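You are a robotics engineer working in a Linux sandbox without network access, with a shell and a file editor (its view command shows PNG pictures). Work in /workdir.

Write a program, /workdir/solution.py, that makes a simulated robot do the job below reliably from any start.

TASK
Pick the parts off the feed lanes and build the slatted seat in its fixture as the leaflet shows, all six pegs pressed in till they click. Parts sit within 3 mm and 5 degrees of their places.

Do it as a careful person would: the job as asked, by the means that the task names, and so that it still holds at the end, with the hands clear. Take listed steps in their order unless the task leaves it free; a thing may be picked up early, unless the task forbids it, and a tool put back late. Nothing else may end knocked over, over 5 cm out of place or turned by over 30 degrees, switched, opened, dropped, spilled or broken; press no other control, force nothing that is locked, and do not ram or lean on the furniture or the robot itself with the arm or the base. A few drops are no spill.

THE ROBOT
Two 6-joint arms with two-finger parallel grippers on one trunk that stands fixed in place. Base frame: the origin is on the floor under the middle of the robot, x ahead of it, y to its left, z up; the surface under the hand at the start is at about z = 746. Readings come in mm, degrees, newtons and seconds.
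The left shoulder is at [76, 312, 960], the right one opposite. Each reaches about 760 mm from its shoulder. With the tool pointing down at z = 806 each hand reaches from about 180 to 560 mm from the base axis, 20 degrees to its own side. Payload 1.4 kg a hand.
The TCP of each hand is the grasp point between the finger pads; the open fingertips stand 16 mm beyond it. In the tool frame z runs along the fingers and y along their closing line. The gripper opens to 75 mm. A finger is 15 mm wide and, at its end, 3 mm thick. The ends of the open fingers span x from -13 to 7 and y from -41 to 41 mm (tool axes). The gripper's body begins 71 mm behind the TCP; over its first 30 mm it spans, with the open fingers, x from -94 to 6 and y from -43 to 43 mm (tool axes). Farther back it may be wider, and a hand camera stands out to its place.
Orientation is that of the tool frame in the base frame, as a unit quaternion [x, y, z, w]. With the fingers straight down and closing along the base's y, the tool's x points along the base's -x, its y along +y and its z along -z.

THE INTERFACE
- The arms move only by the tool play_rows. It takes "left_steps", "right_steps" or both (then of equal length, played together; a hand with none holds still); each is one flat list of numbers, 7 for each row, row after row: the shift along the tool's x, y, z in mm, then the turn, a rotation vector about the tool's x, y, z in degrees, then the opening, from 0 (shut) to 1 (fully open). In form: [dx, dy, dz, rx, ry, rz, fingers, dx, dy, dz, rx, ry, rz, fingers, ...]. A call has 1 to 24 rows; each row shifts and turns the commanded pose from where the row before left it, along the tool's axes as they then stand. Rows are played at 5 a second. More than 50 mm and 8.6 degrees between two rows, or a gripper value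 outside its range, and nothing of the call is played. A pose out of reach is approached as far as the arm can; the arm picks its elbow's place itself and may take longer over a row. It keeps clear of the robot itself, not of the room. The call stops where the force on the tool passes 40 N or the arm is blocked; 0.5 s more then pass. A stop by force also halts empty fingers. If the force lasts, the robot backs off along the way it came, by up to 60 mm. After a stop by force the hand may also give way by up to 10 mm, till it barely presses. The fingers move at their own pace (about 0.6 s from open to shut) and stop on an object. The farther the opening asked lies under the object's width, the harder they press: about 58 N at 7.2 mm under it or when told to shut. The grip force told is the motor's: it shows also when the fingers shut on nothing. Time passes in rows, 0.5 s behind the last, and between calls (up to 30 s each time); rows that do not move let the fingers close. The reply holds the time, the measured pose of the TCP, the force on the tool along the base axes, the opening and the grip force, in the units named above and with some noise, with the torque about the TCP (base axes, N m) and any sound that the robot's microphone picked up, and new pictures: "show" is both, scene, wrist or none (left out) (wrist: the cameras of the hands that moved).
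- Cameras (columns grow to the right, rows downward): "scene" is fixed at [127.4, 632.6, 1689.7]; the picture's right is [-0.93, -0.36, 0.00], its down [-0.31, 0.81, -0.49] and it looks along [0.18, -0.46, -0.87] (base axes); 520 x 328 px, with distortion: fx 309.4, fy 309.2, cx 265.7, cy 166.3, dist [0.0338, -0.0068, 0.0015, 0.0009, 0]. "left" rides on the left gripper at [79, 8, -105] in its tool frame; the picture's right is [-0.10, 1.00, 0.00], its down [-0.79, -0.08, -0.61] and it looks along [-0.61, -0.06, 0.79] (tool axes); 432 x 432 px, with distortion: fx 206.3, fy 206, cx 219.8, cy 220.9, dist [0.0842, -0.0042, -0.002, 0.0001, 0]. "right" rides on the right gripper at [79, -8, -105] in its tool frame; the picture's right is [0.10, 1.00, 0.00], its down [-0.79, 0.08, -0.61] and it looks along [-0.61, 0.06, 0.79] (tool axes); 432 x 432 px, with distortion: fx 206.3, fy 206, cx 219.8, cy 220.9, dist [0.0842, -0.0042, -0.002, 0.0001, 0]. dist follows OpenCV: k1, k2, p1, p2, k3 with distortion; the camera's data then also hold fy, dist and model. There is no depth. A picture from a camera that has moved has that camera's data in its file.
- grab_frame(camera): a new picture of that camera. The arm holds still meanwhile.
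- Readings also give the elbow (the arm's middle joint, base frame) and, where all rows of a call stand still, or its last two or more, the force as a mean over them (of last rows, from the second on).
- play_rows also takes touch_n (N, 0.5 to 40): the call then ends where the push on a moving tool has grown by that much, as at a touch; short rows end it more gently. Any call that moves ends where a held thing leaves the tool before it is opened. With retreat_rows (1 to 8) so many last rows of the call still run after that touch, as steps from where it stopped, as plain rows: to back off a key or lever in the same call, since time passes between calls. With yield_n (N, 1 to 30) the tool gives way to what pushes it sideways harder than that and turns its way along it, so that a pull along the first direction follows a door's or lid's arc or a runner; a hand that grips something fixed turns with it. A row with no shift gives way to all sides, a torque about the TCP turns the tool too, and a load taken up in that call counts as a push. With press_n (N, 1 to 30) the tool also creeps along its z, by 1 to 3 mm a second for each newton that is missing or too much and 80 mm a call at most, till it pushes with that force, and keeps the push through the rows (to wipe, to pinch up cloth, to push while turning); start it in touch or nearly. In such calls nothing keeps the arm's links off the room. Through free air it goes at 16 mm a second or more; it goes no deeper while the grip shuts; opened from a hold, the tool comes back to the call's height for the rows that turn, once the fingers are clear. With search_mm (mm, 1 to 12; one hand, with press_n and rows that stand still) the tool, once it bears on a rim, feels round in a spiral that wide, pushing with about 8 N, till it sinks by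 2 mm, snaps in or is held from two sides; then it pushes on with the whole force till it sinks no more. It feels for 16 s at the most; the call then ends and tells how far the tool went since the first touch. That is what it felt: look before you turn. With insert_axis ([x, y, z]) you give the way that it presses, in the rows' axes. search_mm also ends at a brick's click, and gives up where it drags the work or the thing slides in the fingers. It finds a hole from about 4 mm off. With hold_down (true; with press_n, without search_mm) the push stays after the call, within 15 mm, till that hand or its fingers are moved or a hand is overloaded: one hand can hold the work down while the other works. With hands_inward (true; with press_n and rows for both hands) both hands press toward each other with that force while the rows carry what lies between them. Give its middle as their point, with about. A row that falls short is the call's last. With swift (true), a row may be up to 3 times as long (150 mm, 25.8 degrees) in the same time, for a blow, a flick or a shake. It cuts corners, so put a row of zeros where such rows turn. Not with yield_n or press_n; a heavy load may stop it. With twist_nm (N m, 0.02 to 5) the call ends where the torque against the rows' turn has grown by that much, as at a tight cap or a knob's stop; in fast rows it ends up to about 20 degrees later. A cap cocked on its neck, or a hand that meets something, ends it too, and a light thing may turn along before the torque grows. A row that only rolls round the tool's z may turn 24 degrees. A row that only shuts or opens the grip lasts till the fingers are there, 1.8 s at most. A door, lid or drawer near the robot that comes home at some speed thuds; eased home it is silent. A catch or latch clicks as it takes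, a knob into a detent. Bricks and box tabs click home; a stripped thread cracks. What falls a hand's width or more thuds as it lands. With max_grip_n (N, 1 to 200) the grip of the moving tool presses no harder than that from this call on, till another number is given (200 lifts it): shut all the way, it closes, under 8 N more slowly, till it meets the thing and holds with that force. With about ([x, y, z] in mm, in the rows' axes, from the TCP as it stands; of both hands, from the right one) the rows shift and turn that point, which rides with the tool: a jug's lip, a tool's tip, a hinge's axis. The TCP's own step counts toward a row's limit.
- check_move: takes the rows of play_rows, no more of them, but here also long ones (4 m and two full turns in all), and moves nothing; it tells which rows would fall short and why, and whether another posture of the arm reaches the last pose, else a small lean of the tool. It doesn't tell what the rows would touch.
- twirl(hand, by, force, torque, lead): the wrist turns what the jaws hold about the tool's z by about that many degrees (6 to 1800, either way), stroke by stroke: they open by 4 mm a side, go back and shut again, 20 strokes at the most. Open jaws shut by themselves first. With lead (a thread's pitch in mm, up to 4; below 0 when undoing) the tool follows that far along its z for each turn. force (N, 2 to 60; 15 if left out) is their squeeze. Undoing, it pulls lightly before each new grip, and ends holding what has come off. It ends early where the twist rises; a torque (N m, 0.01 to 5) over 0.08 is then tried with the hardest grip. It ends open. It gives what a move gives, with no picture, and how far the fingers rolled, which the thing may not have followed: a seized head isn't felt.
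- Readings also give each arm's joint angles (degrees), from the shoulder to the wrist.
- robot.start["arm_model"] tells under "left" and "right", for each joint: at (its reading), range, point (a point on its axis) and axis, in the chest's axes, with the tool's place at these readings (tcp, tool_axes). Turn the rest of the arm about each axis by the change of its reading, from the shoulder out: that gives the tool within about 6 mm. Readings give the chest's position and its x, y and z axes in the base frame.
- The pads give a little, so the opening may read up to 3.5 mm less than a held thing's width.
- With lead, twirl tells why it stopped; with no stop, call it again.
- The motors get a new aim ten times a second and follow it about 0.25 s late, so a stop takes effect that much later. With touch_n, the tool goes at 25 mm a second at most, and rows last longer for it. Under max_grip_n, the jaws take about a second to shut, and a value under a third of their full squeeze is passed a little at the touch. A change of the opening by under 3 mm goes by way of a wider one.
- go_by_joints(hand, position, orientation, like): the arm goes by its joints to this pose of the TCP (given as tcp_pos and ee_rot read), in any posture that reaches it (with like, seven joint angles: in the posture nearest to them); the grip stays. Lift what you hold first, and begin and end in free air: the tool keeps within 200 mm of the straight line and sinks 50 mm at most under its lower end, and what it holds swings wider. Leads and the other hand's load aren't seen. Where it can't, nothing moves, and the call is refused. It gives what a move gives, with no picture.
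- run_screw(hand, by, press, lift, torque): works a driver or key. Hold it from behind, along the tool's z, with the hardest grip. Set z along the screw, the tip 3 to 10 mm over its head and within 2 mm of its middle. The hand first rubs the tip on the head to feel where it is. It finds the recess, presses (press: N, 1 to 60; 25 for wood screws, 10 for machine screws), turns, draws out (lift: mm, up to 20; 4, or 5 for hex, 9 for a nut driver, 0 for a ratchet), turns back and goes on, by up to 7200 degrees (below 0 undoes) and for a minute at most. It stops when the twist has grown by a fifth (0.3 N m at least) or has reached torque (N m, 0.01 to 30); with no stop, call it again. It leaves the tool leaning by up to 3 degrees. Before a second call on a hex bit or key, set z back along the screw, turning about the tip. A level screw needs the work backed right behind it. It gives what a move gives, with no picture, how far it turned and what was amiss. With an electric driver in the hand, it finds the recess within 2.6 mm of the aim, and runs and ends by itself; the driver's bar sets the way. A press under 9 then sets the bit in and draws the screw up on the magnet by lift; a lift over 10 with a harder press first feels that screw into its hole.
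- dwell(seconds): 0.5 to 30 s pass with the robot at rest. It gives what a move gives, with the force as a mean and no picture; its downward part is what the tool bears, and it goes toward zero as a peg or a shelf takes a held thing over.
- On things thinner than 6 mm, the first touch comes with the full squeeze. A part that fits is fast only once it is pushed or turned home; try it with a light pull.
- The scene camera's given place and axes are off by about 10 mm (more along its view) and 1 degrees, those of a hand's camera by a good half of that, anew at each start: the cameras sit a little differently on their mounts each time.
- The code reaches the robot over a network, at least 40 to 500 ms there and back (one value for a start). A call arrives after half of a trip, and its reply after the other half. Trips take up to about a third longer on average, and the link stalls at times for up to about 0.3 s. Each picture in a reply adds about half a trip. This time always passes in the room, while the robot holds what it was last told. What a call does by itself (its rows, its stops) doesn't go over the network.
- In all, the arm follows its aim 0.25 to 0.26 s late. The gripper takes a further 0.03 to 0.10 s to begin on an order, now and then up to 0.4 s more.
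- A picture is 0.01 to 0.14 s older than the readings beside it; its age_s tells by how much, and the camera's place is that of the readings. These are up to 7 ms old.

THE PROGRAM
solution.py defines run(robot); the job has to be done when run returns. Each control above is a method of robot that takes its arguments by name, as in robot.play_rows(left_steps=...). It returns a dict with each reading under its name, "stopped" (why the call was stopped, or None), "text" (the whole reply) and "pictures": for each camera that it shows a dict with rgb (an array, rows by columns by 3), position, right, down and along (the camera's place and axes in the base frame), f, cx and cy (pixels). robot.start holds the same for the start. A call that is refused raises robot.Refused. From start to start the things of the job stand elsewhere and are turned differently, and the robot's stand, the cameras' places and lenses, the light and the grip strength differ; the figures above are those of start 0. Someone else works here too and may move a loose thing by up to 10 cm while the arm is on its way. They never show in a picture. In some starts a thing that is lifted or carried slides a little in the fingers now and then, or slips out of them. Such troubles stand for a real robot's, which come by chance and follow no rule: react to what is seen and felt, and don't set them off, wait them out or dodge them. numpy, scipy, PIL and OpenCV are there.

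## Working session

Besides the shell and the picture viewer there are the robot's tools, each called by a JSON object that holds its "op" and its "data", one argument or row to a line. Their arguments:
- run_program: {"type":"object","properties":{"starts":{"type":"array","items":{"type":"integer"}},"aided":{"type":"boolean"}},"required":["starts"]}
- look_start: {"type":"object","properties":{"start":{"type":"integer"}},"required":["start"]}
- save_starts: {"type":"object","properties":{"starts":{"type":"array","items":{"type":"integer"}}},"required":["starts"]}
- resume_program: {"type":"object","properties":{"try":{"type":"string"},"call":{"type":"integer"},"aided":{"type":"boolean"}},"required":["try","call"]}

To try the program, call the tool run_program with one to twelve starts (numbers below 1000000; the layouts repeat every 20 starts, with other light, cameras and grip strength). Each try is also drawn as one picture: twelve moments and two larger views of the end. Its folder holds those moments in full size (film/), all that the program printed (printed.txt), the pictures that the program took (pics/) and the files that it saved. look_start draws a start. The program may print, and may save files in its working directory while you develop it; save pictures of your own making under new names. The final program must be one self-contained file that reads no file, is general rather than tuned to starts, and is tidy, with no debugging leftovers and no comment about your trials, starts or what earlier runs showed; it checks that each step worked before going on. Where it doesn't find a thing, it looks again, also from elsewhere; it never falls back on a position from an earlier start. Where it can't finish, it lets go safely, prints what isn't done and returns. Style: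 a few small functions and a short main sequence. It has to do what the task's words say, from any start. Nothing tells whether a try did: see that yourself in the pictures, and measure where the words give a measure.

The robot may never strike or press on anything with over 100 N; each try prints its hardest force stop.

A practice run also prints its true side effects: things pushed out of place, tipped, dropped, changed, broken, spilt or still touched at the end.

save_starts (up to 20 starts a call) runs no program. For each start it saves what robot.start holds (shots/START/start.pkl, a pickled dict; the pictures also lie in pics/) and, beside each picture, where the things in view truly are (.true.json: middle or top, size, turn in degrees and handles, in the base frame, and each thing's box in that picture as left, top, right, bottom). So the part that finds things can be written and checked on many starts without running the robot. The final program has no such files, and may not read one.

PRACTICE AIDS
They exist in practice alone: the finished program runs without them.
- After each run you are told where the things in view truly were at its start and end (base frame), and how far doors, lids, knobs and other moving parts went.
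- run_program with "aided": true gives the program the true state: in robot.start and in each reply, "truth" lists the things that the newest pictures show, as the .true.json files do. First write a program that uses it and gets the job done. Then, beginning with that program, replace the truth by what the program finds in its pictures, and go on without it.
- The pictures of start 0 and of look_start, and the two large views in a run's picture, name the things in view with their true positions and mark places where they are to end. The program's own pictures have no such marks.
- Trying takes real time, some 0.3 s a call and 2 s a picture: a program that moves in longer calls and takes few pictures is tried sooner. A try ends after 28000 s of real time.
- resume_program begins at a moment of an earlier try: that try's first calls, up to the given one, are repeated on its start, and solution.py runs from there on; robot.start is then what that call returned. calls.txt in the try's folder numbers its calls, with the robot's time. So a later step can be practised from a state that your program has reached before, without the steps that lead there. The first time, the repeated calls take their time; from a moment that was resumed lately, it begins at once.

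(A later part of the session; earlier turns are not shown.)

View /workdir/v/a.png

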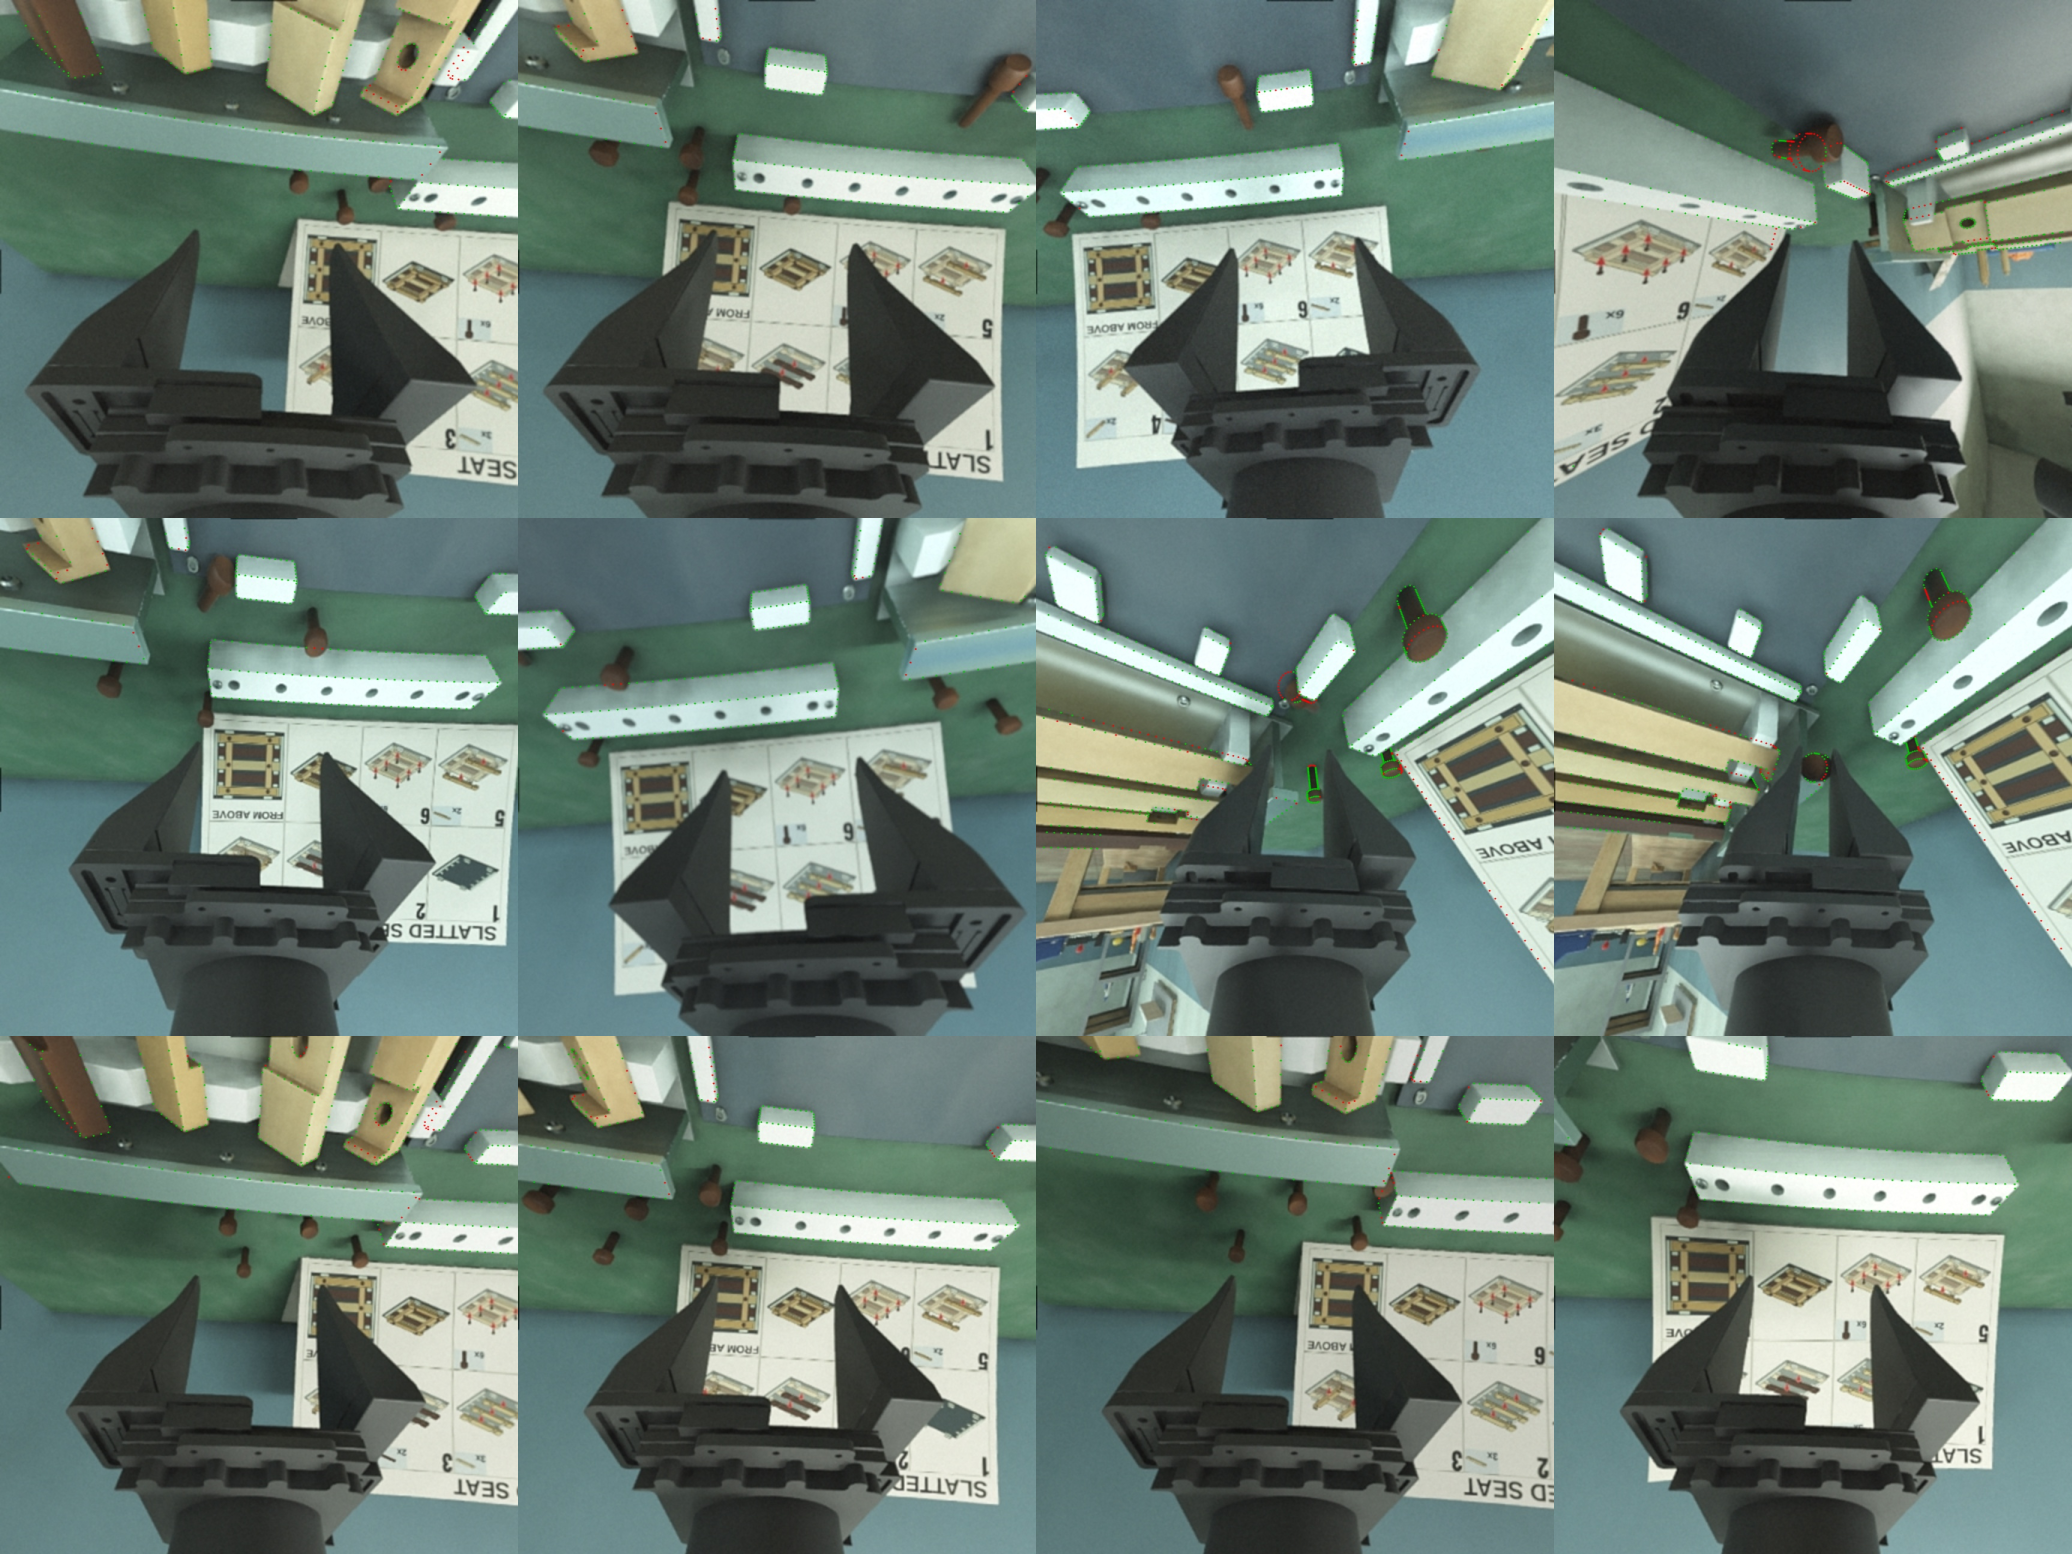

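```bash
cd /workdir && ls && wc -l src/* && cat src/a_geom.py src/b_see.py
```

```text
__pycache__
dev
lib.py
mk.sh
pics
res.sh
runs
shots
solution.py
src
src_bak1
src_bak2
start0
v
vw.py
    11 src/_res.txt
   211 src/a_geom.py
   167 src/b_see.py
   231 src/c_arm.py
   295 src/d_survey.py
   167 src/e_parts.py
   194 src/f_pegs.py
    16 src/x_fric.txt
     8 src/x_peg1.txt
    16 src/x_probe.txt
    72 src/y_main.py
    81 src/z_debug.py
  1469 total
"""Build the slatted seat: five slats, two side rails, two cross rails, six pegs.

Box models of the fixture and the parts are fitted to the edges in the wrist pictures. Each fit also
calibrates the arm that took the picture. Lengths are in mm, angles in degrees, poses are 4 x 4 matrices.
The world frame is that of the fixture: origin in the middle of its plate, x away from the robot, z up.
"""
import itertools

import cv2
import numpy as np
from scipy.optimize import linear_sum_assignment
from scipy.spatial.transform import Rotation

inv, norm = np.linalg.inv, np.linalg.norm


class Failed(Exception):
    """A step that cannot be finished."""


# ---------------------------------------------------------------- poses

def pose(x=0, y=0, z=0, rx=0, ry=0, rz=0):
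    matrix = np.eye(4)
    matrix[:3, :3] = cv2.Rodrigues(np.radians([rx, ry, rz]))[0]
    matrix[:3, 3] = x, y, z
    return matrix


def twist(matrix):
    """The six numbers from which pose() makes this matrix."""
    return np.r_[matrix[:3, 3], Rotation.from_matrix(matrix[:3, :3]).as_rotvec(degrees=True)]


def unit(vectors):
    return vectors / (norm(vectors, axis=-1, keepdims=True) + 1e-9)


def dot(a, b):
    return (a * b).sum(-1)


def apply(matrix, points):
    """Points moved by a pose, or by each pose of a stack."""
    shift = matrix[:3, 3] if matrix.ndim == 2 else matrix[:, None, :3, 3]
    return np.asarray(points, float) @ matrix[..., :3, :3].swapaxes(-1, -2) + shift


def adjoint(matrix):
    """Turns a small twist about the axes of this pose into one about the axes of its parent frame."""
    turn, out = matrix[:3, :3], np.zeros((6, 6))
    out[:3, :3] = out[3:, 3:] = turn
    out[:3, 3:] = np.radians(np.cross(matrix[:3, 3], turn.T).T)
    return out


def spread(*sigma):
    return np.diag(np.square(sigma, dtype=float))


def between(start, end, share):
    step = twist(inv(start) @ end)
    return start @ pose(*step * share)


def grid(*axes):
    return np.array(list(itertools.product(*axes)), float)


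def poses(twists):
    out = np.tile(np.eye(4), (len(twists), 1, 1))
    out[:, :3, :3] = Rotation.from_rotvec(twists[:, 3:], degrees=True).as_matrix()
    out[:, :3, 3] = twists[:, :3]
    return out


def raised(at, height):
    return pose(z=height) @ at


def backed(tool, by):
    return tool @ pose(z=-by)


DOWN = pose(ry=180)


# ---------------------------------------------------------------- shapes

def box(x0, x1, y0, y1, z0, z1):
    return np.sort([[x0, y0, z0], [x1, y1, z1]], axis=0).astype(float)


def inside(boxes, points):
    return ((points[:, None] > boxes[:, 0]) & (points[:, None] < boxes[:, 1])).all(2).any(1)


def hidden(boxes, eye, points):
    """Which points lie behind one of the boxes."""
    ray = points - eye
    ray[abs(ray) < 1e-6] = 1e-6
    a, b = (boxes[:, 0] - eye) / ray[:, None], (boxes[:, 1] - eye) / ray[:, None]
    enter, leave = np.minimum(a, b).max(2), np.maximum(a, b).min(2)
    return ((enter < leave) & (leave > 0) & (enter < 1 - 0.8 / norm(ray, axis=1)[:, None])).any(1)


def box_edges(boxes, fillet, pitch=5):
    """Samples on the outer edges of a body made of boxes: point, direction, the two faces' normals, fillet."""
    axes, out = np.eye(3), []
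    for (low, high), a, i, j in itertools.product(boxes, range(3), (0, 1), (0, 1)):
        u, v = (a + 1) % 3, (a + 2) % 3
        one, two = axes[u] * (2 * i - 1), axes[v] * (2 * j - 1)
        count = max(1, round((high[a] - low[a]) / pitch))
        for k in range(count):
            point = low + (high - low) * (axes[a] * (k + 0.5) / count + axes[u] * i + axes[v] * j)
            if not inside(boxes, point + 0.1 * np.array([one - two, two - one, one + two])).any():
                out.append((point, axes[a], one, two, fillet))
    return out


def rim_edges(x, z, radius, face=1, fillet=0, count=14):
    """Samples round a level circle: the mouth of a hole, or with a fillet the end of a cylinder."""
    out = []
    for angle in np.arange(count) * 2 * np.pi / count:
        radial, up = np.array([np.cos(angle), np.sin(angle), 0]), np.array([0, 0, face])
        out.append(([x, 0, z] + radius * radial, np.cross([0, 0, 1], radial), up, radial if fillet else up, fillet))
    return out


def outline_edge(point, along, radius=0):
    """A sample that is in sight from all sides: on a plain line, or on the flank of a cylinder round it."""
    return point, along, np.zeros(3), np.zeros(3), radius


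class Shape:
    def __init__(self, boxes, edges, bright=False):
        self.boxes, self.bright = np.array(boxes).reshape(-1, 2, 3), bright
        self.points, self.along, self.one, self.two, self.fillet = (np.array(column, float) for column in zip(*edges))


def bar(size, notch_at, notch_width, notch_depth, holes):
    """A part along x with two notches in its top, or with a negative depth in its underside."""
    length, width, height = np.array(size) / 2
    cuts = [-length, *np.sort([s * notch_at + t * notch_width / 2 for s in (-1, 1) for t in (-1, 1)]), length]
    thin = (-height, height - notch_depth) if notch_depth > 0 else (-height - notch_depth, height)
    boxes = np.array([box(a, b, -width, width, *(thin if k % 2 else (-height, height)))
                      for k, (a, b) in enumerate(zip(cuts, cuts[1:]))])
    rims = [rim_edges(x, thin[1] if abs(x) == notch_at else height, 5.35) for x in holes]
    shape = Shape(boxes, box_edges(boxes, 0.7) + sum(rims, []))
    shape.size, shape.holes = np.array(size, float), holes
    shape.corners = grid((-length, length), (-width, width), (-height, height))
    return shape


def fixture_shape():
    boxes = []
    for s in (-1, 1):
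        boxes += [box(x - 7.7, x + 7.7, s * 112, s * 134, 0, 8.4) for x in (-87, -29, 29, 87)]
        boxes += [box(s * 137.4, s * 151.1, y - 20, y + 20, 0, 23.7) for y in (-90, 90)]
        boxes += [box(-136.5, 136.5, s * 140.3, s * 153, 0, 8.6)]
    return Shape(boxes, box_edges(np.array(boxes), 1.8, 4), bright=True)


def stand_shape():
    """The peg rack behind the fixture and the end walls of the feed lanes."""
    boxes = np.array([box(204, 237.2, -135.5, 135.5, -11, 27.6),
                      box(146.5, 171.2, -440, -168, -11, 70.3), box(146.5, 171.2, 168, 530, -11, 70.3)])
    return Shape(boxes, [edge for edge in box_edges(boxes, 1, 8) if edge[0][0] > 200 or edge[0][2] > 69])


def leaflet_shape():
    """The leaflet's front page, with x up the page and z out of it, and the room behind it."""
    page = box_edges(box(0, 297, -210, 210, -0.3, 0)[None], 0, 8)
    return Shape([box(0, 297, -210, 210, -150, -0.3)], page, bright=True)


def peg_shape():
    """A peg along z, with the middle of its head at the origin."""
    boxes, edges = [], rim_edges(0, -40, 4.8, -1, 0.7, 12) + rim_edges(0, -5, 9, -1, 0.7, 28) + rim_edges(0, 5, 9, 1, 0.7, 28)
    for low, high, r in ((-40, -5, 4.8), (-5, 5, 9)):
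        boxes += [box(-r * np.cos(a), r * np.cos(a), -r * np.sin(a), r * np.sin(a), low, high) for a in (0.3, 0.79, 1.27)]
        edges += [outline_edge([0, 0, z], [0, 0, way], r) for z in np.arange(low + 1.5, high - 1, 1.5) for way in (-1, 1)]
    return Shape(boxes, edges)


FINGER_OUTSIDE = np.array([[7, 21.3, -45.1], [7, 14.7, -29.3], [7, 7.1, -11], [7, 4.3, 4.8], [7, 2.9, 12.6]])
FINGER_BACK = np.array([[-6.3, 0, 14.9], [-17.2, 0, 2.5], [-25.2, 0, -9.7], [-36.2, 0, -26.4]])
FINGER_TIP = np.array([[6.5, 0.2, 16.2], [6.5, 1.6, 16.2]])
FINGER_ROOT = np.array([[7, 23, -62], [7, 0, -62], [-62, 0, -62]])


def finger_line(line, opening, side):
    return (line + [0, opening / 2, 0]) * [1, side, 1]


def finger_shape(opening):
    """The outline of both fingers as the hand's camera sees it, in the tool frame."""
    edges = []
    for side, line in itertools.product((-1, 1), (FINGER_OUTSIDE, FINGER_BACK, FINGER_TIP)):
        line = finger_line(line, opening, side)
        edges += [outline_edge(a + t * (b - a), unit(b - a))
                  for a, b in zip(line, line[1:]) for t in (0.1, 0.3, 0.5, 0.7, 0.9)]
    return Shape([], edges)


FIXTURE, STAND, LEAFLET, PEG = fixture_shape(), stand_shape(), leaflet_shape(), peg_shape()
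SHAPES = {"pale slat": bar((280, 42, 18), 90, 28, 5, (-90, 90)),
          "brown slat": bar((280, 42, 18), 90, 28, 5, ()),
          "side rail": bar((274, 27, 28), 116, 33, 10, (-116, 0, 116)),
          "cross rail": bar((262, 32, 19), 90, 28, -9, (-90, 90))}
TABLE = -10.0


# ---------------------------------------------------------------- seeing

class Thing:
    """A shape with a pose and its covariance. The pose of a held thing is kept in the camera's frame."""

    def __init__(self, kind, shape, at, cov, held=False, support=0.0, samples=0):
        self.kind, self.shape, self.pose, self.cov, self.held = kind, shape, at, cov, held
        self.support, self.samples, self.clicked = support, samples, False


class View:
    """A picture, with the pose of its camera in the world and that pose's covariance.

    Colours are balanced on the grey gripper, which fills the middle of the picture's lower edge.
    """

    def __init__(self, picture, camera, cov):
        self.rgb, self.pose, self.cov = picture["rgb"].astype(np.float32), camera, cov
        self.lens = np.array([[picture["f"], 0, picture["cx"]], [0, picture["fy"], picture["cy"]], [0, 0, 1]])
        self.dist = np.array(picture["dist"], float)
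        self.smooth = cv2.GaussianBlur(self.rgb, (0, 0), 0.6)
        self.clear = np.zeros(self.rgb.shape[:2], np.float32)
        self.clear[4:-4, 4:-4] = 1
        red, green, _ = np.moveaxis(self.smooth / unit(self.rgb[-30:, 150:-150].mean((0, 1))) / 3 ** 0.5, 2, 0)
        self.redness = cv2.GaussianBlur((red - green) / (red + green + 20), (0, 0), 1.5).astype(np.float32)

    def project(self, points):
        """Pixels of points given in the camera's frame."""
        depth = np.maximum(points[..., 2], 1)
        x, y = points[..., 0] / depth, points[..., 1] / depth
        r2, (k1, k2, p1, p2) = np.minimum(x * x + y * y, 4), self.dist[:4]
        scale = 1 + k1 * r2 + k2 * r2 * r2
        x, y = x * scale + 2 * p1 * x * y + p2 * (r2 + 2 * x * x), y * scale + p1 * (r2 + 2 * y * y) + 2 * p2 * x * y
        return np.stack([x, y], -1) * np.diag(self.lens)[:2] + self.lens[:2, 2]

    def pixels(self, points):
        return self.project(apply(inv(self.pose), points))

    def rays(self, pixels):
        flat = cv2.undistortPoints(np.array(pixels, float).reshape(-1, 1, 2), self.lens, self.dist)[:, 0]
        return np.c_[flat, np.ones(len(flat))] @ self.pose[:3, :3].T

    def on_level(self, pixels, height):
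        rays, eye = self.rays(pixels), self.pose[:3, 3]
        return eye + rays * (height - eye[2]) / rays[:, 2:]

    def mask_hand(self, mount, opening):
        outline = lambda points: np.round(self.project(apply(inv(mount), points))).astype(np.int32)
        for side in (-1, 1):
            edge = np.vstack([FINGER_ROOT[:1], FINGER_OUTSIDE, FINGER_TIP[::-1], FINGER_BACK, FINGER_ROOT[2:]])
            cv2.fillPoly(self.clear, [outline(finger_line(edge, opening, side))], 0)
        root = outline([[7, y, -52] for y in (-70, 0, 70)])
        cv2.fillPoly(self.clear, [np.vstack([root, [[root[2, 0], 999], [root[0, 0], 999]]]).astype(np.int32)], 0)
        self.clear = cv2.erode(self.clear, np.ones((5, 5)))

    def seen_from(self, thing):
        return thing.pose if thing.held else inv(self.pose) @ thing.pose


def sample(image, pixels):
    pixels = pixels.astype(np.float32)
    flat = pixels.reshape(pixels.shape[0], -1, 2)
    out = cv2.remap(image, flat[..., 0], flat[..., 1], cv2.INTER_LINEAR)
    return out.reshape(pixels.shape[:-1] + image.shape[2:])


def project_edges(view, shape, places, pick=slice(None)):
    """For each place of the shape before the camera: its edge samples, their pixels, outward normals and weights."""
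    turn, shift = places[:, :3, :3], places[:, None, :3, 3]
    along, one, two, corner = shape.along[pick], shape.one[pick], shape.two[pick], (shape.one + shape.two)[pick]
    sight = unit(-shift @ turn - shape.points[pick])
    least, most = np.sort([dot(sight, one), dot(sight, two)], axis=0)
    contour = (least < 0) & (most > 0.08) | ~corner.any(1)
    crease = (least > 0.15) & (corner[:, 2] > 0 if shape.bright else True)
    aside = unit(np.cross(along, sight))
    aside *= np.where(dot(aside, corner) < 0, -1, 1)[..., None]
    points = shape.points[pick] + shape.fillet[pick, None] * (np.where(crease[..., None], unit(corner), aside) - corner)
    at = lambda p: apply(places, p)
    pixels = view.project(at(points))
    step, outward = (view.project(at(points + way)) - pixels for way in (0.5 * along, corner * [0.3, 0.3, 0]))
    normal = unit(step)[..., ::-1] * [1, -1]
    normal *= np.where(dot(outward, normal) < 0, -1, 1)[..., None]
    in_sight = (norm(step, axis=-1) > 0.1) & (at(points)[..., 2] > 15) & (sample(view.clear, pixels) > 0.9)
    return points, pixels, normal, (contour + 0.6 * crease) * in_sight


def rate(view, shape, places, blur, most=160):
    """How well the picture's edges agree with the shape at each of these places before the camera."""
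    image = cv2.GaussianBlur(np.sqrt(view.rgb + 10), (0, 0), blur)
    gx, gy = (cv2.Sobel(image, -1, *order) * blur for order in ((1, 0), (0, 1)))
    pick = np.random.default_rng(0).permutation(len(shape.points))[:most * 3]
    scores = []
    for chunk in np.array_split(places, len(places) // 400 + 1):
        _, pixels, normal, weight = project_edges(view, shape, chunk, pick)
        x, y, nx, ny = sample(gx, pixels), sample(gy, pixels), normal[..., :1], normal[..., 1:]
        across, along = x * nx + y * ny, norm(x * ny - y * nx, axis=-1)
        across = np.maximum(-across.sum(-1), 0) / 3 ** 0.5 if shape.bright else norm(across, axis=-1)
        scores.append(((np.sqrt(across) - np.sqrt(along)) * weight).sum(1) / (weight.sum(1) + 0.08 * len(pick)))
    return np.concatenate(scores)


def find_edges(view, shape, pixels, normal, reach):
    """The offset along each normal to the likeliest edge in the picture, and that edge's strength."""
    steps = np.arange(-int(2.5 * reach + 1.5) - 0.5, int(2.5 * reach + 1.5) + 0.6, 0.5)
    line = pixels[:, None] + normal[:, None] * steps[:, None]
    profile = sum(sample(view.smooth, line + k * normal[:, None, ::-1] * [1, -1]) for k in (-1, 0, 1)) / 3
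    slope, steps = profile[:, 2:] - profile[:, :-2], steps[2:-2]
    slope = np.maximum(-slope.mean(2), 0) if shape.bright else norm(slope, axis=2) / 3 ** 0.5
    before, here, after = slope[:, :-2], slope[:, 1:-1], slope[:, 2:]
    peak = (here >= before) & (here > after) & (here > (12 if shape.bright else 3.5))
    best = (np.arange(len(here)), (peak * np.sqrt(here) * np.exp(-0.5 * (steps / reach) ** 2)).argmax(1))
    fine = 0.25 * (before - after)[best] / np.minimum((before - 2 * here + after)[best], -1e-6)
    return steps[best[1]] + fine, (here * peak)[best]


def match(view, thing, things, reach):
    """Pair the thing's visible edge samples with edges in the picture."""
    place = view.seen_from(thing)
    points, pixels, normal, weight = (a[0] for a in project_edges(view, thing.shape, place[None]))
    index, lifted = np.flatnonzero(weight), points + thing.shape.fillet[:, None] * (thing.shape.one + thing.shape.two)
    for other in things:
        if len(index) and len(other.shape.boxes):
            back = inv(view.seen_from(other))
            index = index[~hidden(other.shape.boxes, back[:3, 3], apply(back @ place, lifted[index]))]
    thing.samples, thing.support = len(index), 0.0
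    if len(index) < 6:
        return None
    offset, strength = find_edges(view, thing.shape, pixels[index], normal[index], reach)
    thing.support = np.average((strength > 0) & (abs(offset) < 0.9), weights=weight[index] ** 3)
    found = pixels[index] + normal[index] * offset[:, None]
    return points[index], found, normal[index], weight[index] * np.minimum(strength / 20, 1)


def linearise(view, place, points, found, normal):
    """The pixel errors of matched samples, and their derivatives by a twist of the thing."""
    error = lambda p: dot(view.project(apply(place, p)) - found, normal)
    now = error(points)
    by_shift = np.array([error(points + 0.01 * axis) - now for axis in np.eye(3)]).T / 0.01
    return now, np.c_[by_shift, np.radians(np.cross(points, by_shift))]


def fit(view, things, reaches=(3, 2, 1.5, 1, 1), scenery=()):
    """Move the camera and the things, each within its covariance, until their edges lie on the picture's."""
    items = [view, *things]
    first, prior = [inv(item.pose) for item in items], [inv(item.cov) for item in items]
    for reach in reaches:
        matches = [match(view, thing, [*things, *scenery], reach) for thing in things]
        for _ in range(2):
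            info, pull = np.zeros((len(items) * 6,) * 2), np.zeros(len(items) * 6)
            for k, item in enumerate(items):
                own = np.arange(6) + 6 * k
                info[np.ix_(own, own)] += prior[k]
                pull[own] += prior[k] @ twist(first[k] @ item.pose)
                if k and matches[k - 1]:
                    place = view.seen_from(item)
                    error, slope = linearise(view, place, *matches[k - 1][:3])
                    slope = np.c_[-slope @ adjoint(inv(place)) * (not item.held), slope]
                    weight, both = matches[k - 1][3] / (1 + (2 * error / reach) ** 2), np.r_[0:6, own]
                    info[np.ix_(both, both)] += slope.T @ (slope * weight[:, None])
                    pull[both] += slope.T @ (weight * error)
            for item, step in zip(items, -np.linalg.solve(info, pull).reshape(-1, 6)):
                item.pose = item.pose @ pose(*step)
    cov = inv(info)
    for k, item in enumerate(items):
        item.cov = cov[6 * k:6 * k + 6, 6 * k:6 * k + 6]
```

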